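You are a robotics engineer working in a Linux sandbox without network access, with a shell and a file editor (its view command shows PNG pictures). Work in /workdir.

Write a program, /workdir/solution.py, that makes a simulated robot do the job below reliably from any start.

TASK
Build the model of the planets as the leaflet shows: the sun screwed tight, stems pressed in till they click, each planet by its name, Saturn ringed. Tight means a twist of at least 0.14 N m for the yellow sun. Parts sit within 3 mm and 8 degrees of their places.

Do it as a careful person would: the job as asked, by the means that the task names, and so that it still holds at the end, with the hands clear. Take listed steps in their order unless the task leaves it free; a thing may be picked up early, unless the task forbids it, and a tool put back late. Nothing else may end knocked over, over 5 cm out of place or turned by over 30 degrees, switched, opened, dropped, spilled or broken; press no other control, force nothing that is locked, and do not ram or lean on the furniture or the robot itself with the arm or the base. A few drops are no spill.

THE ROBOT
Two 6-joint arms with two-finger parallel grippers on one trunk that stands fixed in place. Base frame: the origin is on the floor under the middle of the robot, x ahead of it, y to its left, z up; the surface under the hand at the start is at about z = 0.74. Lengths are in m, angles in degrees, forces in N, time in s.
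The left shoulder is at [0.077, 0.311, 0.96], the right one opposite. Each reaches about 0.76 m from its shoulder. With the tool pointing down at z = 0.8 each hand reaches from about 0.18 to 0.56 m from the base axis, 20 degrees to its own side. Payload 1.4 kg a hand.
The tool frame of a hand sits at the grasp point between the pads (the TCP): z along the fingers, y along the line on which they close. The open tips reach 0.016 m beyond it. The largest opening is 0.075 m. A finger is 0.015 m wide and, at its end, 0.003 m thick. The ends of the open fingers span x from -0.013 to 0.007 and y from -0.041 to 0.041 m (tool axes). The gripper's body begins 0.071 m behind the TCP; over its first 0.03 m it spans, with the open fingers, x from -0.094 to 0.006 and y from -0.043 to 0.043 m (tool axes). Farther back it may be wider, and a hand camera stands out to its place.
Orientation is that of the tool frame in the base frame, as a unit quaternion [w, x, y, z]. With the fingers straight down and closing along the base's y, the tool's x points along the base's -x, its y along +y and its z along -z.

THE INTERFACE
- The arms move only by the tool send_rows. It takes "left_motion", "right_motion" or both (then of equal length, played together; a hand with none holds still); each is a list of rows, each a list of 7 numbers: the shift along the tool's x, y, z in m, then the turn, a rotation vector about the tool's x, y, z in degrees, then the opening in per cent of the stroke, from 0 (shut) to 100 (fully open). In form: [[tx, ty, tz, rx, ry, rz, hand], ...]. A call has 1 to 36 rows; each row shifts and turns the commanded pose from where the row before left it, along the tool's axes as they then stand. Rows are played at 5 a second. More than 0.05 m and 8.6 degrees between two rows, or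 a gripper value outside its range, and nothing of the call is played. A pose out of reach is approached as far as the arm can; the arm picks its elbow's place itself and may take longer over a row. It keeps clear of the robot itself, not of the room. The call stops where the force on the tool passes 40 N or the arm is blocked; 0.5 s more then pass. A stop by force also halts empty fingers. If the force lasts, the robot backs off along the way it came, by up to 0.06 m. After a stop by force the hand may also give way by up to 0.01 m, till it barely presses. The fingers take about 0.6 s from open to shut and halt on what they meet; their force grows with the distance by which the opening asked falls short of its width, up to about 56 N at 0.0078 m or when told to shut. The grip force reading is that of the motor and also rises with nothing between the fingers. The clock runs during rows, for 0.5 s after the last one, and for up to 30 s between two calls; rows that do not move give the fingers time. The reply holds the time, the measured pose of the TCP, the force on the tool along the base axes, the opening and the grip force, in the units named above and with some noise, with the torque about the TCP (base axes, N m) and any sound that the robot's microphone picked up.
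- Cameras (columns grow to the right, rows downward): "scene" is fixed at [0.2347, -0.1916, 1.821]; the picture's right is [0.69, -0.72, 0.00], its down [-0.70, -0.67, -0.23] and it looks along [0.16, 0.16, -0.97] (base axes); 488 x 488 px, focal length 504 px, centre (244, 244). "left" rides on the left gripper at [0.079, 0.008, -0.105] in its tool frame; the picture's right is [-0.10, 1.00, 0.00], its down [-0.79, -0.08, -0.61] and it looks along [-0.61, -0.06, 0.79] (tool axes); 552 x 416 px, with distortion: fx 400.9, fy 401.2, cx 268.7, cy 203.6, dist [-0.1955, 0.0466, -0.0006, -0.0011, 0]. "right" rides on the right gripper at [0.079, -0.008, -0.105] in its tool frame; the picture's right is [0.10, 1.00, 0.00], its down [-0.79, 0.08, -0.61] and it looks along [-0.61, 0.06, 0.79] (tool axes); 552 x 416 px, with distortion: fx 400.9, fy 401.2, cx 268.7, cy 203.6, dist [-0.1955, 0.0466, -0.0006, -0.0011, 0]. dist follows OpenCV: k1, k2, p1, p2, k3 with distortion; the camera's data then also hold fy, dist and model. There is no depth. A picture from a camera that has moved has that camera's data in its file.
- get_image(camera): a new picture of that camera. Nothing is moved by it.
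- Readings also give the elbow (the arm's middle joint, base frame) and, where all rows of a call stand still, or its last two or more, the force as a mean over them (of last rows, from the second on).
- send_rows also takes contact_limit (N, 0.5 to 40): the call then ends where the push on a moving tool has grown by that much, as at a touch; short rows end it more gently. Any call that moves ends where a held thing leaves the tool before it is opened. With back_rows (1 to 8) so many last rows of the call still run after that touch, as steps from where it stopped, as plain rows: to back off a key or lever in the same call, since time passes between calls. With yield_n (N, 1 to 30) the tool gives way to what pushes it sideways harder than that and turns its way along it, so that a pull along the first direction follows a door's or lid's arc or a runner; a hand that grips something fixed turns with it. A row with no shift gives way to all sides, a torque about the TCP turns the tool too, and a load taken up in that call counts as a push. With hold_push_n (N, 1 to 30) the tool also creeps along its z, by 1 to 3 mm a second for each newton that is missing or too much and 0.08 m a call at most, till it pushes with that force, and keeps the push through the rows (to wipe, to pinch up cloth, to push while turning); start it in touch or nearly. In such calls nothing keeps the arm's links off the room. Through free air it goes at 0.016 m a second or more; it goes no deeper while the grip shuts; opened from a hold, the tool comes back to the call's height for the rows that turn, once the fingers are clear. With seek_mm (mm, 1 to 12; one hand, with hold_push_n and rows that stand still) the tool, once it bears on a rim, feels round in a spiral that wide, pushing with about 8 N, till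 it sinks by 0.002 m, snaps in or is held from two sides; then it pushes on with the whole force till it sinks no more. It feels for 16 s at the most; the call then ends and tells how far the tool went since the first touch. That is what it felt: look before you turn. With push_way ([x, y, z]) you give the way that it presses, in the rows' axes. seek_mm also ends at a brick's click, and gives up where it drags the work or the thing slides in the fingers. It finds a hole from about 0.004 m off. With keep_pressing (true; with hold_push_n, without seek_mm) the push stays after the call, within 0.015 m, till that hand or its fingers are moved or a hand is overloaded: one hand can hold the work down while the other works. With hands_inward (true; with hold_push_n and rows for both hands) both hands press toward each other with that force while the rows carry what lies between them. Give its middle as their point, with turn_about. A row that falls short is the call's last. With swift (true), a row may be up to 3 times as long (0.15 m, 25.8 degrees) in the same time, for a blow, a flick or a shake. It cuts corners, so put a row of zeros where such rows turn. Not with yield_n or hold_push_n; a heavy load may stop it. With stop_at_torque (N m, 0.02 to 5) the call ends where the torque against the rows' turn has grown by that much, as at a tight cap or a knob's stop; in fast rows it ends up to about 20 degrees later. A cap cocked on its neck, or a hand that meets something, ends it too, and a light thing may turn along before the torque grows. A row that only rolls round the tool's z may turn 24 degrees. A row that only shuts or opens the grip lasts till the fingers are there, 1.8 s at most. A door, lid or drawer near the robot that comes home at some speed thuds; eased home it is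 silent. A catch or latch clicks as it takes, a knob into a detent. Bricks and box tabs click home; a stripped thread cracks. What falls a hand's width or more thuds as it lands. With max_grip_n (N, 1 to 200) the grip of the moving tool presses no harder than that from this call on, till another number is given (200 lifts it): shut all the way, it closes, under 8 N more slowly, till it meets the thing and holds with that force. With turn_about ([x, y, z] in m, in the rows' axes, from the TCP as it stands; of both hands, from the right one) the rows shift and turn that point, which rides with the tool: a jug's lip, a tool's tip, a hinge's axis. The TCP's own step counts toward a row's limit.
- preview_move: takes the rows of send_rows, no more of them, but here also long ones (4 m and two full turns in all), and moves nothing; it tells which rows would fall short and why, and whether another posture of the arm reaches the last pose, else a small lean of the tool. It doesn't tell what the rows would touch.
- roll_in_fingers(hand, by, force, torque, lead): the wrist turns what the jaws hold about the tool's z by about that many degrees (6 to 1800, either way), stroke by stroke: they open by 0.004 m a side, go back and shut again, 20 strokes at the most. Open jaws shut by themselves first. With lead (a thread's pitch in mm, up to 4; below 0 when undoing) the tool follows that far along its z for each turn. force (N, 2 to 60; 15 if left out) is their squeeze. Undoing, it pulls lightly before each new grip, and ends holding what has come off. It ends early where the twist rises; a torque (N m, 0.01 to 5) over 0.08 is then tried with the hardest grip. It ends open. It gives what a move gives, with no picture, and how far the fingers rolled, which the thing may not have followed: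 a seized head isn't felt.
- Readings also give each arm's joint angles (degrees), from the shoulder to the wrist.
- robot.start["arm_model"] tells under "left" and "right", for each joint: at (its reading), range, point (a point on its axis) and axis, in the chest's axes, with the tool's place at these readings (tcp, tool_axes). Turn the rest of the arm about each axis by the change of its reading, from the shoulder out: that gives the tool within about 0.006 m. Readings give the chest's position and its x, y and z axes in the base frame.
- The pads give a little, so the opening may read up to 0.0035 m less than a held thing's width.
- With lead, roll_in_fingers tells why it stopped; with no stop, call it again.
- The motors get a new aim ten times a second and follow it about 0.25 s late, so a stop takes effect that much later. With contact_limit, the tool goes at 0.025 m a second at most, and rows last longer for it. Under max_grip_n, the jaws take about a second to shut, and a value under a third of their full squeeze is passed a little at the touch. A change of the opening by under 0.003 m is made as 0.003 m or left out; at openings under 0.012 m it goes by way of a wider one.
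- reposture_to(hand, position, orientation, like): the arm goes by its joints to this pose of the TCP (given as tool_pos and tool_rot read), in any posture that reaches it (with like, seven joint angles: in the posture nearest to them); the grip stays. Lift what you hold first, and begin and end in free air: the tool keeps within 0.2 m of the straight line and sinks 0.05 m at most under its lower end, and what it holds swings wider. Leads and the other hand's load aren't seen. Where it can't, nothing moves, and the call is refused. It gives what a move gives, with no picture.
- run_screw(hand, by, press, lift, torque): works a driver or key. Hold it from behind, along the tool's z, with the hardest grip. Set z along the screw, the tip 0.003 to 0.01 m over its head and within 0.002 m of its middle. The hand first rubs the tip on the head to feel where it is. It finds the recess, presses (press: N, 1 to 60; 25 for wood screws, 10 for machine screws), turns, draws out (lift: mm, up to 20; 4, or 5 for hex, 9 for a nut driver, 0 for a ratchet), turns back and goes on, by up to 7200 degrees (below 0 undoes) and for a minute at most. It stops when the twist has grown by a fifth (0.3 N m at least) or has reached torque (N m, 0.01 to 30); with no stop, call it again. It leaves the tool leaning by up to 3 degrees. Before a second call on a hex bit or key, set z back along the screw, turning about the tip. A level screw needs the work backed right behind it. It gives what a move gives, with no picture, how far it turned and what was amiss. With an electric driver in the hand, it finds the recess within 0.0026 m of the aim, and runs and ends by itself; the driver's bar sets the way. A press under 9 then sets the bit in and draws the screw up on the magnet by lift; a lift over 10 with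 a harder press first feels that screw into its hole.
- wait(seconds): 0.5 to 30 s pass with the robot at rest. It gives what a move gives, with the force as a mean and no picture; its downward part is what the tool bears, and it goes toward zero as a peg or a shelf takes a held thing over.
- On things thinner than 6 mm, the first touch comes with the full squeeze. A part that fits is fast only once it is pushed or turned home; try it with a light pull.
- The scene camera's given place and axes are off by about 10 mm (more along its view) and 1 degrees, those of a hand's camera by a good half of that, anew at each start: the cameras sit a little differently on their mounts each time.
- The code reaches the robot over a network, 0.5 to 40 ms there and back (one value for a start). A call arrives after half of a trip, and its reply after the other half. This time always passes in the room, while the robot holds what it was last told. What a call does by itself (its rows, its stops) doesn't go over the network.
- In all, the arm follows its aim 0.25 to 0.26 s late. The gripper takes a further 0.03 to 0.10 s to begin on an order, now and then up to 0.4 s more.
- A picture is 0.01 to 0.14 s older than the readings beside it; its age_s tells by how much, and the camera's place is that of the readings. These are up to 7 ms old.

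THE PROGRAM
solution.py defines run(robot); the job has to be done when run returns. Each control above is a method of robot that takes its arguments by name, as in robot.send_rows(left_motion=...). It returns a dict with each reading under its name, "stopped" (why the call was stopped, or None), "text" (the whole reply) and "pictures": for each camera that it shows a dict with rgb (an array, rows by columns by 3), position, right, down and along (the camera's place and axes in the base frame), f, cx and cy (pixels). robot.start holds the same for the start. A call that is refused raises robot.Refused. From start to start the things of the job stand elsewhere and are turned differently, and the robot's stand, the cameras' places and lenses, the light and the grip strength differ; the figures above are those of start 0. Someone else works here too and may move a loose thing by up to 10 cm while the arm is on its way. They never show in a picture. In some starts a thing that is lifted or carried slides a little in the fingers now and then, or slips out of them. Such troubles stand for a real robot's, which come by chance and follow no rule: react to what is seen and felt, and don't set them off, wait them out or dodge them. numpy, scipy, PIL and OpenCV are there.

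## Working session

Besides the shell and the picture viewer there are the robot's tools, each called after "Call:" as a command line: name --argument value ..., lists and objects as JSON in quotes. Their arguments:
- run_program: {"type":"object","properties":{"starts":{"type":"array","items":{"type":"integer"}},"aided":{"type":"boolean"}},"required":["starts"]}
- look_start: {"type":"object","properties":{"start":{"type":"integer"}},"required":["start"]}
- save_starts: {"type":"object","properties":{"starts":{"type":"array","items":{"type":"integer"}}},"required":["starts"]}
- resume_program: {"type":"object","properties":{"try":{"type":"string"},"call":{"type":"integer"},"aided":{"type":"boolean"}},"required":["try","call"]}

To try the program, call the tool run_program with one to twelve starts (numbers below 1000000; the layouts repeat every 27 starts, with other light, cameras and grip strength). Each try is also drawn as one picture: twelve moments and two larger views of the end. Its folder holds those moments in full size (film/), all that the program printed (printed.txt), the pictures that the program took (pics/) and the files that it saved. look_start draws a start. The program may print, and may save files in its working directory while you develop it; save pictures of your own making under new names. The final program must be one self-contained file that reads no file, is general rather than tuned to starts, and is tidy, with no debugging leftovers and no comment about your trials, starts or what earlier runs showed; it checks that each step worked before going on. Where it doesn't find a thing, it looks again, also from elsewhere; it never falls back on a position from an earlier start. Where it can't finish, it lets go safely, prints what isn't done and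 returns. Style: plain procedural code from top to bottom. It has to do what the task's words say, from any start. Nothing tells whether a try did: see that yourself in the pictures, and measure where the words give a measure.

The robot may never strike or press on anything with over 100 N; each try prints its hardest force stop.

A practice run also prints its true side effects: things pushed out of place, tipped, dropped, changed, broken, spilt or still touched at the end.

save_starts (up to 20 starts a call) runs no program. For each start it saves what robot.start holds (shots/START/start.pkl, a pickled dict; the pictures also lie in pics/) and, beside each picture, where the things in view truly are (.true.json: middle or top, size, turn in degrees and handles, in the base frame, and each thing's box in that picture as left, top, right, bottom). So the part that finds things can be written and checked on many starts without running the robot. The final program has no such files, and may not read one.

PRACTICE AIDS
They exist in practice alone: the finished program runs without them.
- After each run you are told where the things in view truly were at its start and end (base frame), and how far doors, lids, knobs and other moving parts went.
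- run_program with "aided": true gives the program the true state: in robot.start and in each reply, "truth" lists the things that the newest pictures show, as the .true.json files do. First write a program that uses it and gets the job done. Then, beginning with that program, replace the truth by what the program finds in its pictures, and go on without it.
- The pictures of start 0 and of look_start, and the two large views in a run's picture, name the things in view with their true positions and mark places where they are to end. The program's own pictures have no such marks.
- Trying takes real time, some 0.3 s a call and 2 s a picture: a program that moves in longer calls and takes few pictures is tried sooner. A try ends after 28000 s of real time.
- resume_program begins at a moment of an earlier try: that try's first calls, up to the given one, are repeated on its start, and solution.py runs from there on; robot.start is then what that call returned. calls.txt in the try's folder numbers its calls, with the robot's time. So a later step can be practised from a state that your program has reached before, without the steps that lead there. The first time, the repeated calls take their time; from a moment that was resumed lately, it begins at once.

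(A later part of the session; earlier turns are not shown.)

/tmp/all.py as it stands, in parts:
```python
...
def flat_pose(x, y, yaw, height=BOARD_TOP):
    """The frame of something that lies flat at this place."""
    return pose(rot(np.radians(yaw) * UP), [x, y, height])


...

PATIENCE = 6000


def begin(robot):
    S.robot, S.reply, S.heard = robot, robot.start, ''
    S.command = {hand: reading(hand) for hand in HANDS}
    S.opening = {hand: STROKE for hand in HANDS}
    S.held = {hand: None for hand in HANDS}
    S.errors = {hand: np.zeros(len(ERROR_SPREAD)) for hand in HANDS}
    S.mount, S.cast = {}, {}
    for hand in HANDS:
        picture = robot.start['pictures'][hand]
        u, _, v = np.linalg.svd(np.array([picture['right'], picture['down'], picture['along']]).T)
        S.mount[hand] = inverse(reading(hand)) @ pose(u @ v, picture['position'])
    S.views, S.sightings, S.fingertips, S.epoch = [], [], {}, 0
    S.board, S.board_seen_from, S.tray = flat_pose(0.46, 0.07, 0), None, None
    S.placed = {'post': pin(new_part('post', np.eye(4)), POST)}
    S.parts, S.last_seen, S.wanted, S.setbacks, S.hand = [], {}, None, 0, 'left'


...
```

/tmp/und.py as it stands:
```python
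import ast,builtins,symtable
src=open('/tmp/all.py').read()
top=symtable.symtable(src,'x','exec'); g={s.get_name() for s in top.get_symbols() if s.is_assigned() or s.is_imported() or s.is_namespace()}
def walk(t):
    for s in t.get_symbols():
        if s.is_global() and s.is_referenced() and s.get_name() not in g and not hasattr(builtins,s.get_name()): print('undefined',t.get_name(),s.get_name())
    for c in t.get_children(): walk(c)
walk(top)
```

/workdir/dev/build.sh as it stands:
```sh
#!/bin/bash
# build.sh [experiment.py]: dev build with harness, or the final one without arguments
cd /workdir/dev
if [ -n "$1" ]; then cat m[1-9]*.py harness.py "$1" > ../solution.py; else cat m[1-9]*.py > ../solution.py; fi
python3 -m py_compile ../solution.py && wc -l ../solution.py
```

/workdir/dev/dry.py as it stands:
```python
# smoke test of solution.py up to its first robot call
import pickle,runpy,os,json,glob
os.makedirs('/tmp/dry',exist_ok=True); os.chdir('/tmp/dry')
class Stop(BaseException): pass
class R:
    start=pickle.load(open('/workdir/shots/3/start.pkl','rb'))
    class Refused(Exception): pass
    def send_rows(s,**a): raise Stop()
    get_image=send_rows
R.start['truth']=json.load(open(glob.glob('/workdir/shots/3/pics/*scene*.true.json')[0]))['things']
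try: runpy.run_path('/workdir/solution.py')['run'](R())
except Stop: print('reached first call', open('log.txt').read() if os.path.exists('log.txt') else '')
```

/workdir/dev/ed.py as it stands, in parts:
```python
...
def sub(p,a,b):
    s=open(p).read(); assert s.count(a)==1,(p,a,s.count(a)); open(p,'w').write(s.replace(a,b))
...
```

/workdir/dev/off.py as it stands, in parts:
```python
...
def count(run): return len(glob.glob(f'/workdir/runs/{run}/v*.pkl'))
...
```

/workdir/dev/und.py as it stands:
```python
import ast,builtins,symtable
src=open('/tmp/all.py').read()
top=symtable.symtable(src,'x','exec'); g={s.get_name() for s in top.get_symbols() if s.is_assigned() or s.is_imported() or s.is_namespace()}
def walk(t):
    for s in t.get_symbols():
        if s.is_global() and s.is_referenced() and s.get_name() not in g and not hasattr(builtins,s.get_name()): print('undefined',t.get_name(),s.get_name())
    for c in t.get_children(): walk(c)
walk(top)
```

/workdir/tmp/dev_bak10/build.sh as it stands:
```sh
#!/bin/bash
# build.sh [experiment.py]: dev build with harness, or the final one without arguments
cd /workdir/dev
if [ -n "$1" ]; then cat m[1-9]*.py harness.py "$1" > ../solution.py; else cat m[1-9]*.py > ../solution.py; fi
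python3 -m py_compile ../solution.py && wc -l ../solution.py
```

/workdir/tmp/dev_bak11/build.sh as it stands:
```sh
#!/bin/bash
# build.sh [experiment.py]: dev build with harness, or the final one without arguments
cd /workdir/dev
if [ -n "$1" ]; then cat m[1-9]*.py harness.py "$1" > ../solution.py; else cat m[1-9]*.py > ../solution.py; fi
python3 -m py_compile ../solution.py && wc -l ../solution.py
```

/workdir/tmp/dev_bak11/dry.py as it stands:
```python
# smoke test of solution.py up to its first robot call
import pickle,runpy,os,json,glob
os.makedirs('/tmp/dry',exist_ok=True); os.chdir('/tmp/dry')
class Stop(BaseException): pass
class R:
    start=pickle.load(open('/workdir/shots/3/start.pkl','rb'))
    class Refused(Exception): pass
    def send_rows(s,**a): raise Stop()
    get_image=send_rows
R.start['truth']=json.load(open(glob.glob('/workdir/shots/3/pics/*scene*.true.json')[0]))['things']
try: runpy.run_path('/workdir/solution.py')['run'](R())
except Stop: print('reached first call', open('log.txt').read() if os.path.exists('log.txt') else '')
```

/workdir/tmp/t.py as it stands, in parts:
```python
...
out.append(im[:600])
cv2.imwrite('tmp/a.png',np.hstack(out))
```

View /workdir/runs/060_start282/film.png

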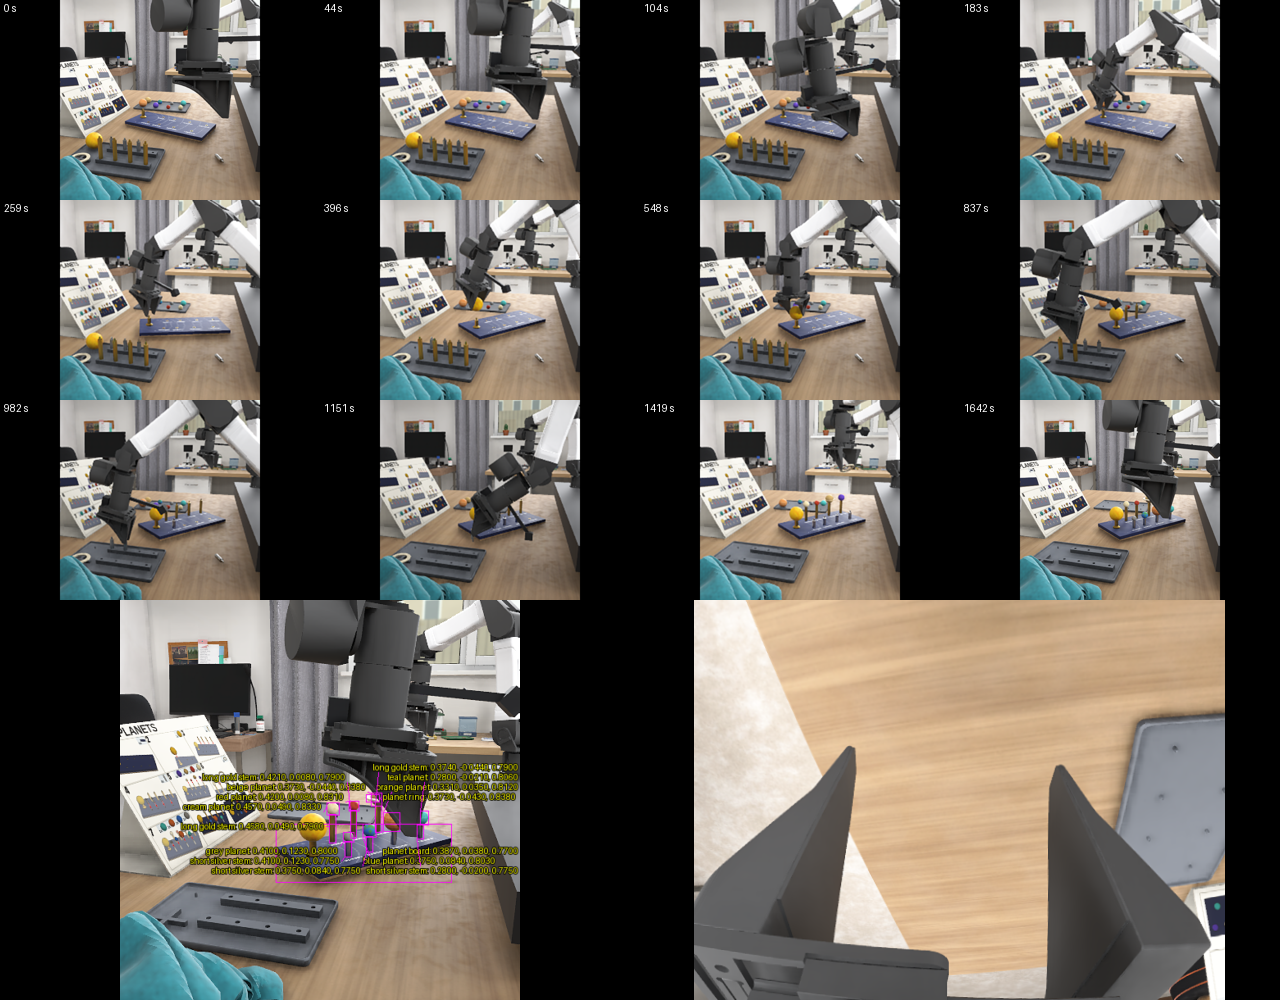

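```bash
cd /workdir; ls runs/060_start282/film | head -20; python3 - <<'E'
import glob,cv2,numpy as np,re
by={}
for r in sorted(glob.glob('runs/0[4-6]*')):
    s=int(r.split('start')[1]); f=sorted(glob.glob(r+'/film/*'))
    if f: by[s%27]=f[0]
print(len(by))
ims=[]
for k in sorted(by):
    im=cv2.imread(by[k]); h,w=im.shape[:2]
    c=cv2.resize(im[int(.22*h):int(.72*h),:int(.55*w)],(250,228),interpolation=cv2.INTER_AREA); cv2.putText(c,str(k),(3,14),0,.5,(0,0,255),1); ims.append(c)
while len(ims)%7: ims.append(ims[0]*0)
cv2.imwrite('tmp/a.png',np.vstack([np.hstack(ims[i:i+7]) for i in range(0,len(ims),7)]))
print(h,w)
E
```

```text
00_0s.png
01_44s.png
02_104s.png
03_183s.png
04_259s.png
05_396s.png
06_548s.png
07_837s.png
08_982s.png
09_1151s.png
10_1419s.png
11_1642s.png
27
400 640
```

View /workdir/tmp/a.png

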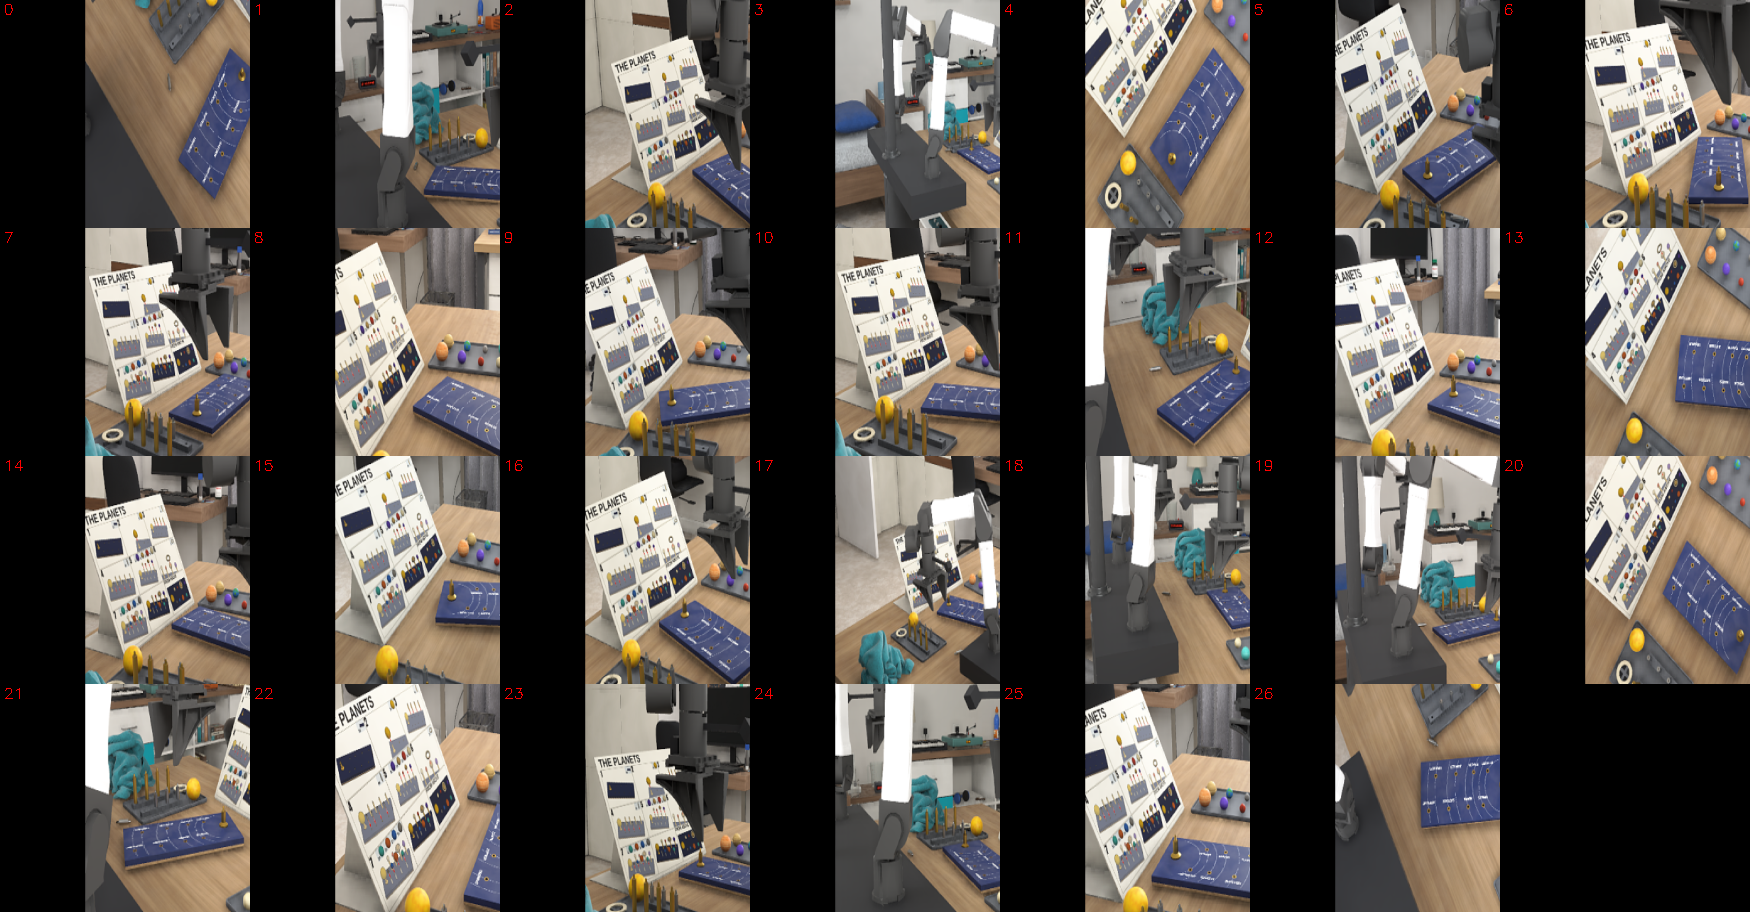

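```bash
cd /workdir/dev; cat m3_parts.py
```

```text
# ------------------------------------------------------------------- the hand

def loft(levels, spacing):
    """Points on a solid with these rectangular sections (z, x from, x to, y from, y to)."""
    levels, points = np.array(levels), []
    for z in np.arange(levels[0, 0], levels[-1, 0] - 1e-6, -spacing):
        x0, x1, y0, y1 = [np.interp(-z, -levels[:, 0], column) for column in levels.T[1:]]
        x, y = np.meshgrid(np.linspace(x0, x1, 2 + int((x1 - x0) / spacing)),
                           np.linspace(y0, y1, 2 + int((y1 - y0) / spacing)))
        skin = (x == x0) | (x == x1) | (y == y0) | (y == y1) | (z == levels[0, 0])
        points.append(np.c_[x[skin], y[skin], np.full(skin.sum(), z)])
    return np.vstack(points)


FINGER = loft([(0.016, -0.010, 0.005, 0, 0.003), (0.0, -0.027, 0.006, 0, 0.007),
               (-0.06, -0.094, 0.006, 0, 0.027), (-0.072, -0.094, 0.006, 0, 0.03)], 0.004)
BODY = loft([(-0.064, -0.094, 0.006, -0.06, 0.06), (-0.101, -0.094, 0.006, -0.06, 0.06),
             (-0.19, -0.08, 0.0, -0.035, 0.035)], 0.008)
CAMERA = loft([(-0.099, 0.081, 0.097, -0.03, 0.03), (-0.109, 0.069, 0.107, -0.03, 0.03),
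               (-0.129, 0.0, 0.107, -0.03, 0.03), (-0.139, 0.0, 0.097, -0.03, 0.03)], 0.005)


def fingers(gap):
    return [(FINGER + [0, gap / 2, 0]) * [1, side, 1] for side in (-1, 1)]


def unhidden(view, depth=1.0, others=()):
    """Where in the picture neither the hand nor these parts hide what lies this far from the camera."""
    mask = np.ones(view.bright.shape, np.uint8)
    solids = [place(view.tool, solid) for solid in fingers(view.gap) + [BODY[BODY[:, 2] > -0.102]]]
    for points in solids + [place(part.frame, part.shape.skin) for part in others]:
        local = place(inverse(view.camera), points)
        near = (local[:, 2] > 0.01) & (norm(local) < depth) & (norm(local[:, :2]) < 1.4 * local[:, 2])
        if near.any():
            hull = cv2.convexHull(np.int32(project(view, points[near]).round()))
            cv2.fillConvexPoly(mask, hull, 0)
            cv2.polylines(mask, [hull], True, 0, 7)
    return mask


# ------------------------------------------------------------------ the parts

def inside(shape, points):
    radius, z = norm(points[..., :2]), points[..., 2]
    result = (norm(points) < shape.ball) & (z > shape.bottom)
    for low, high, outer in shape.tubes:
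        result |= (z > low) & (z < high) & (radius < outer) & (radius >= shape.bore)
    return result


def shape_of(tubes=(), ball=0.0, bottom=None, bore=0.0):
    """A body of revolution: tubes (z from, z to, radius), and a ball down to the mouth of its bore."""
    shape = SimpleNamespace(
        ball=ball, tubes=tubes, bore=bore,
        bottom=min(tube[0] for tube in tubes) if bottom is None else bottom,
        top=max([ball] + [tube[1] for tube in tubes]),
        radius=max([ball] + [tube[2] for tube in tubes]))
    rings = [(ball * np.cos(angle), max(ball * np.sin(angle), shape.bottom))
             for angle in np.arange(-1.5, 1.58, 0.002 / ball)] if ball else []
    for low, high, outer in tubes:
        rings += [(outer, z) for z in np.arange(low, high, 0.002)]
        rings += [(radius, high) for radius in np.arange(outer, bore, -0.002)]
    shape.skin = np.vstack([radius * level(np.linspace(0, 360, 4 + int(abs(radius) * 3200))) + z * UP
                            for radius, z in rings])
    return shape


def stem_shape(body):
    return shape_of([(-0.010, 0, 0.003), (0, body, 0.006), (body, body + 0.008, 0.0025)])


SHAPES = {name: shape_of([(-0.002, 0, 0.021)] if name == 'Saturn' else [], radius, -depth)
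          for name, (radius, depth, _) in BALLS.items()}
SHAPES.update({kind: stem_shape(body) for kind, body in STEM_BODY.items()})
SHAPES.update({
    'ring': shape_of([(-0.002, 0.002, 0.029)], bore=0.0185),
    'post': shape_of([(0, 0.002, 0.014), (0.008, POST_SHOULDER, 0.007), (POST_SHOULDER, 0.041, 0.0025)]),
    'hole': shape_of([(0, 0, HOLE_RIM)], bore=0.00315),
    'rack hole': shape_of([(0, 0, 0.0035)]),
})


def spread_of(turn, shift):
    """The covariance of a pose with these spreads of its turn and its shift."""
    return np.diag(np.r_[np.broadcast_to(turn, 3), np.broadcast_to(shift, 3)] ** 2)


def new_part(kind, frame, turn=0.01, shift=0.003, state='loose'):
    """A thing with its pose and the doubt about it. It is loose, racked, held or placed."""
    return SimpleNamespace(kind=kind, shape=SHAPES[kind], frame=frame, doubt=spread_of(turn, shift),
                           state=state, seen_from=None)


def changed(part, **changes):
    return SimpleNamespace(**dict(vars(part), **changes))


def tint_of(kind):
    return BALLS[kind][2] if kind in BALLS else TINTS[kind]


def middle_of(part):
    return place(part.frame, STEM_BODY.get(part.kind, 0) / 2 * UP)


def gleams(part):
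    """Whether this is a silver stem on its side. It mirrors the table then, and shows
    only the band that mirrors the room above."""
    return part.kind == 'short' and part.state == 'loose' and 45 < lean_of(part.frame) < 135


def silver(view):
    """From 0 to 1: where the picture has the tint of that band, which lies between the wood's and the tray's."""
    cool = (view.tints - S.cast[view.hand]) @ np.float32([-1, 1])
    tray = np.median(np.r_[cool[tinted(view, TINTS['tray']) & (unhidden(view) > 0)], np.full(2000, 0.49)])
    likeness = np.clip(np.minimum(cool / 0.3, (tray - cool) / 0.09), 0, 1)
    return cv2.morphologyEx(np.float32(likeness), cv2.MORPH_OPEN, np.ones((3, 3)))


def outward_signs(view, points, outward, normals):
    return np.sign(((project(view, points + 0.001 * outward) - project(view, points)) * normals).sum(-1))


def contours(shape, eye, count, sky=None):
    """Points, tangents and outward directions of a shape's contours and rims, as seen from
    each `eye` in its own frame, hidden ones included; or those of the band that mirrors `sky`."""
    facing = np.degrees(np.arctan2(eye[..., 1], eye[..., 0]))[..., None]
    around, lines = (np.arange(count) + 0.5) * 360 / count, []
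    if shape.ball:
        toward, across = unit(eye)[..., None, :], level(facing + 90)
        sine = shape.ball / norm(eye)[..., None, None]
        cos, sin = level(around)[:, :1], level(around)[:, 1:2]
        upward = np.cross(toward, across)
        outward = toward * sine + np.sqrt(1 - sine ** 2) * (across * cos + upward * sin)
        lines.append((shape.ball * outward, upward * cos - across * sin, outward))
    for low, high, outer in shape.tubes:
        steps = np.arange(low + 0.0015, high - 0.001, 0.05 / count)[:, None]
        if sky is None:
            middle, half = facing, np.degrees(np.arccos(np.minimum(outer / norm(eye[..., :2]), 1)))[..., None]
            angles = facing + around[::2 if outer < 0.0031 else 1]
        else:
            middle, half = facing + wrap(bearing(sky) - facing) / 2, 48
            angles = middle + np.linspace(-36, 36, count // 4)
        for z in sorted({low, high}):
            outward = level(angles) if sky is None else np.sign(2 * z - low - high) * UP + 0 * level(angles)
            edge = 0.7 * outer if outer < 0.0031 and z in (shape.bottom, shape.top) else outer
            lines.append((edge * level(angles) + z * UP, level(angles + 90), outward))
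            if shape.bore:
                lines.append((shape.bore * level(angles) + z * UP, level(angles + 90), -outward))
        for side in (-1, 1):
            outward = level(middle + side * half) + 0 * steps
            lines.append((outer * outward + steps * UP, UP + 0 * outward,
                          outward if sky is None else level(middle + side * (half + 70)) + 0 * steps))
    return [np.concatenate(column, -2) for column in zip(*lines)]


def seen_contours(view, part):
    """Those of a part's contours that nothing hides, and their share of all that face the camera."""
    shape, eye = part.shape, place(inverse(part.frame), view.camera[:3, 3])
    sky = part.frame[2, :3] if gleams(part) else None
    points, tangents, outward = contours(shape, eye, 48 if shape.radius > 0.007 else 24, sky)
    steps = np.arange(0.0005, 0.06, 0.0005)[:, None]
    starts, rays = (points + 0.0002 * outward)[:, None], unit(eye - points)[:, None] * steps
    sunk = part.kind in STEM_BODY and part.state in ('racked', 'placed')
    shown = ~inside(shape, starts + rays).any(1) & (points[:, 2] >= (0 if sunk else shape.bottom) - 1e-6)
    if part.kind in ('ring', 'Saturn'):
        shown &= ~inside(shape, starts - rays).any(1)
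    pixels = project(view, place(part.frame, points))
    others = [other for other in S.parts
              if norm(middle_of(other) - middle_of(part)) > (0.02 if other.kind == part.kind else 0.005)]
    clear = in_picture(view, pixels) & (sample(unhidden(view, norm(eye) - 0.004, others), pixels) > 0)
    return [line[shown & clear] for line in (points, tangents, outward)], clear[shown].mean()


def fit_part(view, part, reaches):
    """The part as this view shows it, with the share of its contours that is in sight
    and the share of those that lie on edges."""
    (points, tangents, outward), in_sight = seen_contours(view, part)
    fit = changed(part, in_sight=in_sight, quality=0.0)
    if len(points) < 12:
        return fit
    root = np.linalg.cholesky(part.doubt + 1e-12 * np.eye(6))
    image = silver(view) if gleams(part) else view.root

    def moved(x):
        change = root @ x[:6]
        turn = change[:3] if part.shape.tubes else 0 * UP  # A ball's outline doesn't tell its lean.
        return pose(rot(turn) @ part.frame[:3, :3], part.frame[:3, 3] + change[3:])

    def outline(x):
        frame = moved(x)
        return place(frame, points + 0.0002 * x[6] * outward), tangents @ frame[:3, :3].T

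    def detect(x, pixels, normals, reach):
        values, offsets = profiles(image, pixels, normals, reach)
        step = ndimage.gaussian_filter1d(values, 1.6, axis=1, order=1)
        if gleams(part):
            signs = outward_signs(view, place(part.frame, points), outward @ part.frame[:3, :3].T, normals)
            return best_peaks(-step * signs[:, None], True, offsets, reach, 0.035)
        square = crossing(view, pixels[:, None] + normals[:, None] * offsets[:, None], normals[:, None])
        return best_peaks(norm(step), square > 0.15, offsets, reach, 0.07)

    blur = 0.0005 * view.focal[0] / norm(part.frame[:3, 3] - view.camera[:3, 3]) if gleams(part) else 0
    x, covariance, agrees = fit_outline(view, outline, detect, np.ones(7), [reach + blur for reach in reaches], blur)
    fit.frame, fit.doubt = moved(x), root @ covariance[:6, :6] @ root.T
    fit.quality = agrees.mean() * (norm(x[:6]) < 5)
    pins = norm(points[:, :2]) < 0.0031
    fit.pin_quality = agrees[pins].sum() / max(pins.sum(), 1)
    if gleams(part):
        sides = np.where(tangents[:, 2] > 0, np.sign(np.cross(points, part.frame[2, :3])[:, 2]), 2 * outward[:, 2])
        fit.quality = (fit.quality * min(agrees[sides == side].mean() for side in set(sides))) ** 0.5
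    return fit


def tint_share(view, ball):
    """How much of the ball's side that faces the camera has its tint."""
    eye = place(inverse(ball.frame), view.camera[:3, 3])
    pixels = project(view, place(ball.frame, ball.shape.skin[unit(ball.shape.skin) @ unit(eye) > 0.6]))
    clear = in_picture(view, pixels) & (sample(unhidden(view, norm(eye) - 0.004), pixels) > 0)
    return sample(np.float32(tinted(view, tint_of(ball.kind))), pixels)[clear].sum() / max(clear.sum(), 1)


def likely_frames(view, part):
    """A few poses, on a level with the part's and within its doubt, at which its contours follow edges."""
    spread = min(np.sqrt(part.doubt[3, 3]), 0.007)
    shifts = np.array(list(product(*[np.linspace(-2 * spread, 2 * spread, 19)] * 2, [0])))
    scores, best = edge_scores(view, part, middle_of(part) + shifts), []
    for shift in shifts[np.argsort(-scores)]:
        if len(best) < 3 and all(norm(shift - other) > 0.002 for other in best):
            best.append(shift)
    return [shifted(part.frame, shift) for shift in best]


def refit(view, part, doubt):
    """The part as this view shows it, within this doubt about its pose; None if it isn't shown there."""
    guess = changed(part, doubt=doubt)
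    pixels = np.sqrt(np.trace(doubt[3:, 3:]) / 3) * view.focal[0] / norm(part.frame[:3, 3] - view.camera[:3, 3])
    fits = [fit_part(view, guess, [reach for reach in (24, 16, 11, 7, 5) if reach < widest] + [4, 3, 2])
            for widest in (2 * pixels, 4 * pixels + 6)]
    known = part.state == 'racked' or part.state == 'loose' and part.seen_from is not None and not gleams(part)
    if known and pixels > 2:
        fits += [fit_part(view, changed(guess, frame=frame), (4, 3, 2)) for frame in likely_frames(view, guess)]
    fit = max(fits, key=lambda fit: fit.quality)
    fit = max(fit, fit_part(view, changed(guess, frame=fit.frame), (3, 2)), key=lambda fit: fit.quality)
    part.quality, part.in_sight = fit.quality, fit.in_sight
    least = 0.6 if not part.shape.tubes else 0.48 if part.state in ('loose', 'racked') and not gleams(part) else 0.39
    if fit.quality < least or fit.in_sight < 0.25:
        return None
    if part.kind in BALLS and tint_share(view, fit) < (0.15 if part.kind == 'Earth' else 0.4):
        return None
    return fit


def doubts_about(view, part):
    """The likely doubt about a part's pose in this view, and a wider one: the arm's errors
    change with its posture."""
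    if part.seen_from is None or part.seen_from is view.camera:
        return [part.doubt]
    way = inverse(part.seen_from) @ view.camera
    drift = 0.0003 + 0.01 * norm(way[:3, 3]) + 0.002 * norm(rotvec(way))
    axes = np.array([1, 1, 0.25 if gleams(part) else 0.4 if part.state == 'racked' else 1])
    wider = drift + 0.002 + 0.0003 * stretch(view.hand, view.read)
    return [part.doubt + spread_of(2 * drift, drift * axes), part.doubt + spread_of(0.02, wider * axes)]


def track(view, part):
    """Bring a part's pose up to date from this view; False if the view doesn't show it there."""
    fit = next(filter(None, (refit(view, part, doubt) for doubt in doubts_about(view, part))), None)
    if fit is not None:
        part.frame, part.doubt, part.seen_from = fit.frame, fit.doubt, view.camera
    return fit is not None


def edge_scores(view, part, middles):
    """For the part at each of these places, how well its contours follow edges in the picture."""
    axes, origins = part.frame[:3, :3], middles + part.frame[:3, 3] - middle_of(part)
    points, tangents, outward = contours(part.shape, (view.camera[:3, 3] - origins) @ axes,
                                         20 if part.shape.radius > 0.007 else 8, axes[2] if gleams(part) else None)
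    points = origins[:, None] + points @ axes.T
    pixels, normals = outline_pixels(view, points, tangents @ axes.T)
    if gleams(part):
        image, step = silver(view), 3 * normals * outward_signs(view, points, outward @ axes.T, normals)[..., None]
        scores = sample(image, pixels - step) - sample(image, pixels + step)
    else:
        scores = crossing(view, pixels, normals)
    return (scores * in_picture(view, pixels) * sample(unhidden(view), pixels)).mean(1)


def loose_part(view, kind):
    """A loose part of this kind that the view shows and that isn't one of the known parts, or None."""
    shape, eye, lying = SHAPES[kind], view.camera[:3, 3], kind in STEM_BODY
    free = unhidden(view, 1.0, S.parts)
    likely = cv2.blur(np.float32(tinted(view, tint_of(kind))), (7, 7)) > 0.5
    if kind in ('ring', 'Earth'):
        likely = cv2.dilate(np.uint8(likely), np.ones((round(2500 * shape.radius),) * 2)) > 0
    if kind == 'short':
        likely = cv2.blur(silver(view), (7, 7)) > 0.6
    pixels = 3.0 * np.argwhere((likely & (free > 0))[::3, ::3])[:, ::-1]
    if not len(pixels):
        return None
    rays, rest = rays_of(view, pixels), shape.radius if lying else -shape.bottom
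    floor = np.full(len(rays), TRAY_FLOOR)
    for _ in range(2):
        middles = eye + rays * ((floor + rest - eye[2]) / np.minimum(rays[:, 2], -0.05))[:, None]
        floor = floor_at(middles)
    middles = middles[(middles[:, 0] > 0.15) & (middles[:, 0] < 0.7) & (norm(middles - eye) < 0.42)]
    guesses = []
    for axis in level(np.arange(0, 180, 12)) if lying else [UP]:
        if len(middles):
            scores = edge_scores(view, new_part(kind, axis_pose(0 * UP, axis)), middles)
            guesses += [(scores[index], middles[index], axis) for index in np.argsort(-scores)[:60]]
    fits, tried, least = [], [], 0.55 if shape.tubes else 0.75
    for score, middle, axis in sorted(guesses, key=lambda guess: -guess[0]):
        if score > 0.15 and len(tried) < 4 and all(norm(middle - other) > 0.008 for other in tried):
            tried.append(middle)
            for way in (axis, -axis) if lying else (axis,):
                part = new_part(kind, axis_pose(middle - STEM_BODY.get(kind, 0) / 2 * way, way),
                                0.1 if lying else 0.01, (0.004, 0.004, 0.003))
                if track(view, part) and part.quality > least + 2 * max(0.7 - part.in_sight, 0):
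                    fits.append(part)
    return max(fits, key=lambda part: part.quality, default=None)
```

```bash
cd /workdir/dev; python3 - <<'E'
exec(open('/workdir/dev/ed.py').read())
sub('/workdir/dev/m8_begin.py',"PATIENCE = 6000\n","""FIRST_LOOK = (0.46, 0.07)  # The search for the board begins ahead of the robot.
PATIENCE = 6000  # Seconds after which no further step is begun.
""")
sub('/workdir/dev/m8_begin.py',"flat_pose(0.46, 0.07, 0)","flat_pose(*FIRST_LOOK, 0)")
E
cat m[1-9]*.py > /tmp/all.py; python3 un.py; python3 und.py; ./build.sh; python3 dry.py | tail -3; cd ..; grep -nE "open\(|pickle|truth|_log|import " solution.py; awk 'length>120' solution.py | wc -l; python3 - <<'E'
import re
t=open('/workdir/solution.py').read()
print([t[:m.start()].count('\n')+1 for m in re.finditer(r'\n{4,}',t)], repr(t[-80:]))
print([t[:m.start()].count('\n')+2 for m in re.finditer(r'[^\n]\n\n?(?=# -----)',t)])
E
md5sum solution.py
```

```text
unused func run
kwargs send {'max_grip_n'}
kwargs changed {'in_sight', 'quality', 'doubt', 'frame'}
2546 ../solution.py
reached first call 
9:from contextlib import suppress
10:from itertools import chain, product
11:from types import SimpleNamespace
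13:import cv2
14:import numpy as np
15:from scipy import ndimage
0
[400] "rint('Not done: ' + ', '.join(undone()) if undone() else 'The model is built.')\n"
[16, 35, 2009]
d1f940f05a797e1a474df69ef8f4fae0  solution.py
```

```bash
cd /workdir/dev; python3 - <<'E'
import glob
fs=sorted(glob.glob('/workdir/dev/m[1-9]*.py'))
for f in fs:
    t=open(f).read().rstrip('\n')
    open(f,'w').write(t+('\n' if f==fs[-1] else '\n\n\n'))
E
./build.sh; python3 dry.py | tail -1; cd ..; python3 - <<'E'
import re
t=open('/workdir/solution.py').read()
print([t[:m.start()].count('\n')+1 for m in re.finditer(r'\n{4,}',t)])
print([t[:m.start()].count('\n')+2 for m in re.finditer(r'[^\n]\n\n?(?=# -----)',t)])
E
md5sum solution.py; cp solution.py tmp/final_A.py
```

```text
2547 ../solution.py
reached first call 
[]
[16, 35]
67596cdd7c3ee358ff471aae7d039000  solution.py
```

Call:
run_program --starts '[1000,1005,1010,1015,1020,1025]'

```text
start 1000: the program ran to its end; ended at 1561 s after 1188 calls; force stops 0; side effects: none; picture: runs/061_start1000/film.png
truly, at the start (base frame, m): planet board middle [0.465, -0.035, 0.77], turned 137.0 degrees; grey planet middle [0.505, -0.35, 0.754], turned -90.0 degrees; cream planet middle [0.44, -0.27, 0.757], turned -90.0 degrees; blue planet middle [0.573, -0.35, 0.757], turned -90.0 degrees; red planet middle [0.505, -0.27, 0.755], turned -90.0 degrees; orange planet middle [0.645, -0.27, 0.766], turned -90.0 degrees; planet ring middle [0.634, 0.289, 0.755], turned -89.0 degrees; beige planet middle [0.645, -0.35, 0.762], turned -90.0 degrees; teal planet middle [0.44, -0.35, 0.76], turned -90.0 degrees; purple planet middle [0.573, -0.27, 0.759], turned -90.0 degrees; short silver stem middle [0.347, 0.221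, 0.746], turned -128.0 degrees; long gold stem middle [0.437, 0.275, 0.786], turned -89.0 degrees; long gold stem middle [0.482, 0.276, 0.786], turned -89.0 degrees; short silver stem middle [0.529, 0.207, 0.771], turned -89.0 degrees; long gold stem middle [0.527, 0.277, 0.786], turned -89.0 degrees; short silver stem middle [0.574, 0.208, 0.771], turned -89.0 degrees
truly, at the end (base frame, m): planet board middle [0.342, -0.008, 0.77], turned 100.0 degrees; grey planet middle [0.395, -0.078, 0.8], turned -46.0 degrees; cream planet middle [0.308, -0.071, 0.833], turned -59.0 degrees; blue planet middle [0.386, -0.027, 0.803], turned -39.0 degrees; red planet middle [0.298, -0.016, 0.831], turned -51.0 degrees; orange planet middle [0.374, 0.038, 0.812], turned -63.0 degrees; planet ring middle [0.285, 0.054, 0.838], turned -98.0 degrees; beige planet middle [0.285, 0.053, 0.838], turned -21.0 degrees; teal planet middle [0.361, 0.112, 0.806], turned -25.0 degrees; purple planet middle [0.273, 0.123, 0.835], turned -77.0 degrees; short silver stem middle [0.361, 0.112, 0.775], turned 52.0 degrees; long gold stem middle [0.308, -0.07, 0.79], turned -140.0 degrees; short silver stem middle [0.396, -0.078, 0.775], turned -105.0 degrees; long gold stem middle [0.298, -0.016, 0.79], turned -136.0 degrees; short silver stem middle [0.386, -0.027, 0.775], turned -124.0 degrees; long gold stem middle [0.286, 0.053, 0.79], turned -132.0 degrees
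The model is built.

start 1005: the program ran to its end; ended at 1417 s after 1158 calls; force stops 0; side effects: none; picture: runs/061_start1005/film.png
truly, at the start (base frame, m): planet board middle [0.516, 0.033, 0.77], turned -64.0 degrees; grey planet middle [0.518, -0.331, 0.754], turned -93.0 degrees; cream planet middle [0.457, -0.248, 0.757], turned -93.0 degrees; blue planet middle [0.586, -0.334, 0.757], turned -93.0 degrees; red planet middle [0.522, -0.251, 0.755], turned -93.0 degrees; orange planet middle [0.662, -0.257, 0.766], turned -93.0 degrees; planet ring middle [0.632, 0.36, 0.755], turned -90.0 degrees; beige planet middle [0.658, -0.337, 0.762], turned -93.0 degrees; teal planet middle [0.453, -0.328, 0.76], turned -93.0 degrees; purple planet middle [0.59, -0.254, 0.759], turned -93.0 degrees; short silver stem middle [0.435, 0.28, 0.771], turned -90.0 degrees; long gold stem middle [0.435, 0.35, 0.786], turned -90.0 degrees; short silver stem middle [0.48, 0.28, 0.771], turned -90.0 degrees; long gold stem middle [0.48, 0.35, 0.786], turned -90.0 degrees; short silver stem middle [0.525, 0.28, 0.771], turned -90.0 degrees; long gold stem middle [0.525, 0.35, 0.786], turned -90.0 degrees
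truly, at the end (base frame, m): planet board middle [0.367, 0.059, 0.77], turned -43.0 degrees; grey planet middle [0.283, 0.084, 0.8], turned -6.0 degrees; cream planet middle [0.357, 0.13, 0.833], turned -44.0 degrees; blue planet middle [0.32, 0.048, 0.803], turned -33.0 degrees; red planet middle [0.398, 0.092, 0.831], turned -70.0 degrees; orange planet middle [0.368, 0.003, 0.812], turned -52.0 degrees; planet ring middle [0.449, 0.044, 0.838], turned -159.0 degrees; beige planet middle [0.448, 0.044, 0.838], turned -36.0 degrees; teal planet middle [0.423, -0.049, 0.806], turned -52.0 degrees; purple planet middle [0.501, -0.005, 0.835], turned -111.0 degrees; short silver stem middle [0.283, 0.084, 0.775], turned -130.0 degrees; long gold stem middle [0.358, 0.13, 0.79], turned -128.0 degrees; short silver stem middle [0.321, 0.048, 0.775], turned -139.0 degrees; long gold stem middle [0.398, 0.092, 0.79], turned -119.0 degrees; short silver stem middle [0.369, 0.003, 0.775], turned -131.0 degrees; long gold stem middle [0.449, 0.044, 0.79], turned -131.0 degrees
The model is built.

start 1010: the program ran to its end; ended at 1611 s after 1231 calls; force stops 0; side effects: none; picture: runs/061_start1010/film.png
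truly, at the start (base frame, m): planet board middle [0.48, 0.01, 0.77], turned -159.0 degrees; grey planet middle [0.505, -0.35, 0.754], turned -90.0 degrees; cream planet middle [0.44, -0.27, 0.757], turned -90.0 degrees; blue planet middle [0.573, -0.35, 0.757], turned -90.0 degrees; red planet middle [0.505, -0.27, 0.755], turned -90.0 degrees; orange planet middle [0.645, -0.27, 0.766], turned -90.0 degrees; planet ring middle [0.632, 0.31, 0.755], turned -90.0 degrees; beige planet middle [0.645, -0.35, 0.762], turned -90.0 degrees; teal planet middle [0.44, -0.35, 0.76], turned -90.0 degrees; purple planet middle [0.573, -0.27, 0.759], turned -90.0 degrees; short silver stem middle [0.356, 0.245, 0.746], turned 169.0 degrees; long gold stem middle [0.435, 0.3, 0.786], turned -90.0 degrees; short silver stem middle [0.48, 0.23, 0.771], turned -90.0 degrees; long gold stem middle [0.48, 0.3, 0.786], turned -90.0 degrees; short silver stem middle [0.525, 0.23, 0.771], turned -90.0 degrees; long gold stem middle [0.525, 0.3, 0.786], turned -90.0 degrees
truly, at the end (base frame, m): planet board middle [0.373, 0.01, 0.77], turned -136.0 degrees; grey planet middle [0.402, 0.092, 0.8], turned -52.0 degrees; cream planet middle [0.443, 0.015, 0.833], turned -55.0 degrees; blue planet middle [0.364, 0.057, 0.803], turned -35.0 degrees; red planet middle [0.403, -0.023, 0.831], turned -95.0 degrees; orange planet middle [0.316, 0.011, 0.812], turned -41.0 degrees; planet ring middle [0.353, -0.071, 0.838], turned 175.0 degrees; beige planet middle [0.353, -0.071, 0.838], turned -46.0 degrees; teal planet middle [0.261, -0.041, 0.806], turned -30.0 degrees; purple planet middle [0.3, -0.121, 0.835], turned -117.0 degrees; short silver stem middle [0.262, -0.04, 0.775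], turned 52.0 degrees; long gold stem middle [0.443, 0.015, 0.79], turned -127.0 degrees; long gold stem middle [0.404, -0.023, 0.79], turned -134.0 degrees; long gold stem middle [0.353, -0.071, 0.79], turned -142.0 degrees; short silver stem middle [0.316, 0.011, 0.775], turned -131.0 degrees; long gold stem middle [0.301, -0.121, 0.79], turned -151.0 degrees
The model is built.

start 1015: the program ran to its end; ended at 3996 s after 2742 calls; force stops 0; side effects: sm sun on the floor; picture: runs/061_start1015/film.png
truly, at the start (base frame, m): planet board middle [0.48, 0.123, 0.77], turned 165.0 degrees; grey planet middle [0.505, -0.25, 0.754], turned -90.0 degrees; cream planet middle [0.44, -0.17, 0.757], turned -90.0 degrees; blue planet middle [0.573, -0.25, 0.757], turned -90.0 degrees; red planet middle [0.505, -0.17, 0.755], turned -90.0 degrees; orange planet middle [0.645, -0.17, 0.766], turned -90.0 degrees; planet ring middle [0.632, 0.41, 0.755], turned -90.0 degrees; beige planet middle [0.645, -0.25, 0.762], turned -90.0 degrees; teal planet middle [0.44, -0.25, 0.76], turned -90.0 degrees; purple planet middle [0.573, -0.17, 0.759], turned -90.0 degrees; short silver stem middle [0.438, 0.371, 0.751], turned 120.0 degrees; long gold stem middle [0.435, 0.4, 0.786], turned -90.0 degrees; short silver stem middle [0.48, 0.33, 0.771], turned -90.0 degrees; long gold stem middle [0.48, 0.4, 0.786], turned -90.0 degrees; short silver stem middle [0.525, 0.33, 0.771], turned -90.0 degrees; long gold stem middle [0.525, 0.4, 0.786], turned -90.0 degrees
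truly, at the end (base frame, m): planet board middle [0.357, 0.048, 0.77], turned 124.0 degrees; grey planet middle [0.433, 0.005, 0.8], turned -65.0 degrees; cream planet middle [0.35, -0.023, 0.833], turned -55.0 degrees; blue planet middle [0.404, 0.048, 0.803], turned -40.0 degrees; red planet middle [0.319, 0.023, 0.831], turned -50.0 degrees; orange planet middle [0.368, 0.103, 0.812], turned -60.0 degrees; planet ring middle [0.279, 0.082, 0.838], turned -177.0 degrees; beige planet middle [0.28, 0.081, 0.838], turned -34.0 degrees; teal planet middle [0.326, 0.165, 0.806], turned -18.0 degrees; purple planet middle [0.24, 0.14, 0.835], turned -66.0 degrees; long gold stem middle [0.35, -0.023, 0.79], turned -153.0 degrees; long gold stem middle [0.32, 0.023, 0.79], turned -150.0 degrees; teal t-shirt middle [0.492, 0.638, 0.784], its own corners (two of the hem, then the upper outer ends) [[0.398, 0.63, 0.743], [0.502, 0.656, 0.742], [0.411, 0.509, 0.752], [0.423, 0.697, 0.741]], the middle of its top edge [0.602, 0.606, 0.745], 12% lying open; stem tray middle [0.538, 0.37, 0.748], turned -90.0 degrees; planet tray middle [0.544, -0.212, 0.745], turned -90.0 degrees
Setback: loose sun is not in its place
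Setback: the sun part was not found
Setback: the sun part was not found
Setback: the sun part was not found
Setback: the sun part was not found
Setback: the sun part was not found
Setback: the sun part was not found
Setback: the sun part was not found
Setback: the sun part was not found
Setback: the sun part was not found
Setback: the sun part was not found
Setback: the sun part was not found
Setback: the sun part was not found
Setback: the sun part was not found
Setback: the sun part was not found
Setback: the sun part was not found
Not done: sun

start 1020: the program ran to its end; ended at 1751 s after 1348 calls; force stops 0; side effects: none; picture: runs/061_start1020/film.png
truly, at the start (base frame, m): planet board middle [0.458, 0.071, 0.77], turned 159.0 degrees; grey planet middle [0.496, -0.329, 0.754], turned -93.0 degrees; cream planet middle [0.436, -0.245, 0.757], turned -93.0 degrees; blue planet middle [0.564, -0.333, 0.757], turned -93.0 degrees; red planet middle [0.501, -0.249, 0.755], turned -93.0 degrees; orange planet middle [0.64, -0.257, 0.766], turned -93.0 degrees; planet ring middle [0.632, 0.36, 0.755], turned -90.0 degrees; beige planet middle [0.636, -0.337, 0.762], turned -93.0 degrees; teal planet middle [0.431, -0.325, 0.76], turned -93.0 degrees; purple planet middle [0.568, -0.253, 0.759], turned -93.0 degrees; short silver stem middle [0.361, 0.284, 0.746], turned 149.0 degrees; long gold stem middle [0.435, 0.35, 0.786], turned -90.0 degrees; short silver stem middle [0.48, 0.28, 0.771], turned -90.0 degrees; long gold stem middle [0.48, 0.35, 0.786], turned -90.0 degrees; short silver stem middle [0.525, 0.28, 0.771], turned -90.0 degrees; long gold stem middle [0.525, 0.35, 0.786], turned -90.0 degrees
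truly, at the end (base frame, m): planet board middle [0.348, 0.021, 0.77], turned 115.0 degrees; grey planet middle [0.416, -0.034, 0.8], turned -51.0 degrees; cream planet middle [0.329, -0.048, 0.833], turned -57.0 degrees; red planet middle [0.306, 0.002, 0.831], turned -49.0 degrees; orange planet middle [0.367, 0.074, 0.812], turned -46.0 degrees; planet ring middle [0.277, 0.067, 0.838], turned -172.0 degrees; beige planet middle [0.278, 0.066, 0.838], turned -25.0 degrees; teal planet middle [0.336, 0.142, 0.806], turned 10.0 degrees; purple planet middle [0.248, 0.132, 0.835], turned -80.0 degrees; short silver stem middle [0.336, 0.142, 0.775], turned 94.0 degrees; long gold stem middle [0.33, -0.048, 0.79], turned -150.0 degrees; short silver stem middle [0.416, -0.033, 0.775], turned -108.0 degrees; long gold stem middle [0.307, 0.002, 0.79], turned -146.0 degrees; short silver stem middle [0.395, 0.014, 0.775], turned -127.0 degrees; long gold stem middle [0.278, 0.066, 0.79], turned -142.0 degrees; short silver stem middle [0.367, 0.074, 0.775], turned -121.0 degrees
The model is built.

start 1025: the program ran to its end; ended at 1628 s after 1273 calls; force stops 0; side effects: none; picture: runs/061_start1025/film.png
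truly, at the start (base frame, m): planet board middle [0.446, 0.192, 0.77], turned 151.0 degrees; grey planet middle [0.497, -0.165, 0.754], turned -92.0 degrees; cream planet middle [0.435, -0.083, 0.757], turned -92.0 degrees; blue planet middle [0.565, -0.168, 0.757], turned -92.0 degrees; red planet middle [0.5, -0.085, 0.755], turned -92.0 degrees; orange planet middle [0.64, -0.091, 0.766], turned -92.0 degrees; planet ring middle [0.632, 0.51, 0.755], turned -90.0 degrees; beige planet middle [0.637, -0.171, 0.762], turned -92.0 degrees; teal planet middle [0.432, -0.163, 0.76], turned -92.0 degrees; purple planet middle [0.568, -0.088, 0.759], turned -92.0 degrees; short silver stem middle [0.403, 0.375, 0.746], turned 124.0 degrees; long gold stem middle [0.435, 0.5, 0.786], turned -90.0 degrees; short silver stem middle [0.48, 0.43, 0.771], turned -90.0 degrees; long gold stem middle [0.48, 0.5, 0.786], turned -90.0 degrees; short silver stem middle [0.525, 0.43, 0.771], turned -90.0 degrees; long gold stem middle [0.525, 0.5, 0.786], turned -90.0 degrees
truly, at the end (base frame, m): planet board middle [0.339, 0.114, 0.77], turned 114.0 degrees; grey planet middle [0.406, 0.058, 0.8], turned -59.0 degrees; cream planet middle [0.319, 0.045, 0.833], turned -17.0 degrees; blue planet middle [0.386, 0.106, 0.803], turned -43.0 degrees; red planet middle [0.297, 0.096, 0.831], turned -100.0 degrees; orange planet middle [0.359, 0.166, 0.812], turned -72.0 degrees; planet ring middle [0.268, 0.161, 0.838], turned -163.0 degrees; beige planet middle [0.269, 0.16, 0.838], turned -39.0 degrees; teal planet middle [0.329, 0.235, 0.806], turned -36.0 degrees; purple planet middle [0.241, 0.226, 0.835], turned -62.0 degrees; short silver stem middle [0.33, 0.235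, 0.775], turned -158.0 degrees; long gold stem middle [0.32, 0.046, 0.79], turned -164.0 degrees; short silver stem middle [0.407, 0.058, 0.775], turned -120.0 degrees; long gold stem middle [0.298, 0.096, 0.79], turned -158.0 degrees; short silver stem middle [0.386, 0.106, 0.775], turned -137.0 degrees; long gold stem middle [0.27, 0.16, 0.79], turned -147.0 degrees
The model is built.
```

```bash
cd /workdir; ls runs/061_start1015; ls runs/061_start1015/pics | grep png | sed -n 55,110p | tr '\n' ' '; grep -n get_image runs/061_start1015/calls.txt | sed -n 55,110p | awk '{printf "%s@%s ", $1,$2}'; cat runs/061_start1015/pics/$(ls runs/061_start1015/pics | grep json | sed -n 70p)
```

```text
calls.txt
film
film.png
pics
printed.txt
solution.py
1027_right.png 1029_right.png 1031_right.png 1033_right.png 1035_right.png 1038_right.png 103_left.png 1040_right.png 1042_right.png 1046_left.png 1048_left.png 1050_left.png 1052_left.png 1054_left.png 1056_left.png 1058_left.png 1060_left.png 1062_left.png 1071_right.png 1073_right.png 1075_right.png 1077_right.png 1079_right.png 1081_right.png 1083_right.png 1085_right.png 1087_right.png 1089_right.png 1091_right.png 1093_right.png 1095_right.png 1098_right.png 1100_right.png 1102_right.png 1104_right.png 1106_right.png 1108_right.png 110_left.png 1111_left.png 1113_left.png 1115_left.png 1117_left.png 1119_left.png 1121_left.png 1123_left.png 1125_left.png 1127_left.png 1135_left.png 1137_left.png 1146_left.png 1148_left.png 1150_left.png 1152_left.png 1154_left.png 1158_left.png 1162_left.png 180:180@286.6 182:182@290.4 184:184@294.3 188:188@298.9 192:192@303.6 195:195@311.1 197:197@316.0 199:199@320.1 201:201@323.9 205:205@328.6 209:209@333.3 213:213@337.7 216:216@342.5 218:218@347.3 220:220@351.6 222:222@355.6 226:226@360.3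 230:230@365.0 234:234@369.5 239:239@375.9 241:241@379.4 243:243@385.5 247:247@392.3 251:251@398.0 253:253@404.0 255:255@410.3 257:257@414.2 259:259@418.6 262:262@427.0 272:272@444.7 274:274@447.6 276:276@450.8 278:278@454.2 280:280@457.7 282:282@463.2 284:284@466.7 286:286@469.1 288:288@471.6 290:290@473.7 292:292@476.6 294:294@480.1 296:296@483.7 298:298@486.0 300:300@488.6 302:302@491.5 304:304@493.8 306:306@496.0 308:308@498.5 311:311@507.7 313:313@511.2 315:315@514.9 317:317@517.1 320:320@520.5 322:322@523.4 324:324@525.7 327:327@528.9 {"position": [0.408, 0.1967, 0.9622], "right": [0.4513, 0.8919, 0.0278], "down": [0.5609, -0.3079, 0.7685], "along": [0.694, -0.3313, -0.6392], "f": 400.9, "cx": 268.7, "cy": 203.6, "fy": 401.2, "dist": [-0.1955, 0.0466, -0.0006, -0.0011, 0], "model": "radial", "age_s": 0.049}
```

```bash
cd /workdir; cat > dev/pm.py <<'E'
# pm.py run first last [cols] [zoom] [x0 y0 x1 y1]: montage of a run's own pictures by call number
import sys,glob,cv2,numpy as np,os
run,a,b=sys.argv[1],int(sys.argv[2]),int(sys.argv[3]); cols=int(sys.argv[4]) if len(sys.argv)>4 else 6; z=float(sys.argv[5]) if len(sys.argv)>5 else .55
fs=sorted((int(os.path.basename(f).split('_')[0]),f) for f in glob.glob(f'/workdir/runs/{run}/pics/*.png'))
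ims=[]
for n,f in fs:
    if a<=n<=b and 'scene' not in f:
        im=cv2.imread(f)[::-1,::-1]
        if len(sys.argv)>6: x0,y0,x1,y1=map(int,sys.argv[6:10]); im=im[y0:y1,x0:x1]
        im=cv2.resize(im,None,fx=z,fy=z,interpolation=cv2.INTER_AREA if z<1 else cv2.INTER_CUBIC); cv2.putText(im,str(n),(3,16),0,.6,(0,0,255),2); ims.append(im)
while len(ims)%cols: ims.append(ims[0]*0)
cv2.imwrite('/workdir/tmp/a.png',np.vstack([np.hstack(ims[i:i+cols]) for i in range(0,len(ims),cols)])); print(len(ims))
E
python3 dev/pm.py 061_start1015 150 284 8 0.42
```

```text
32
```

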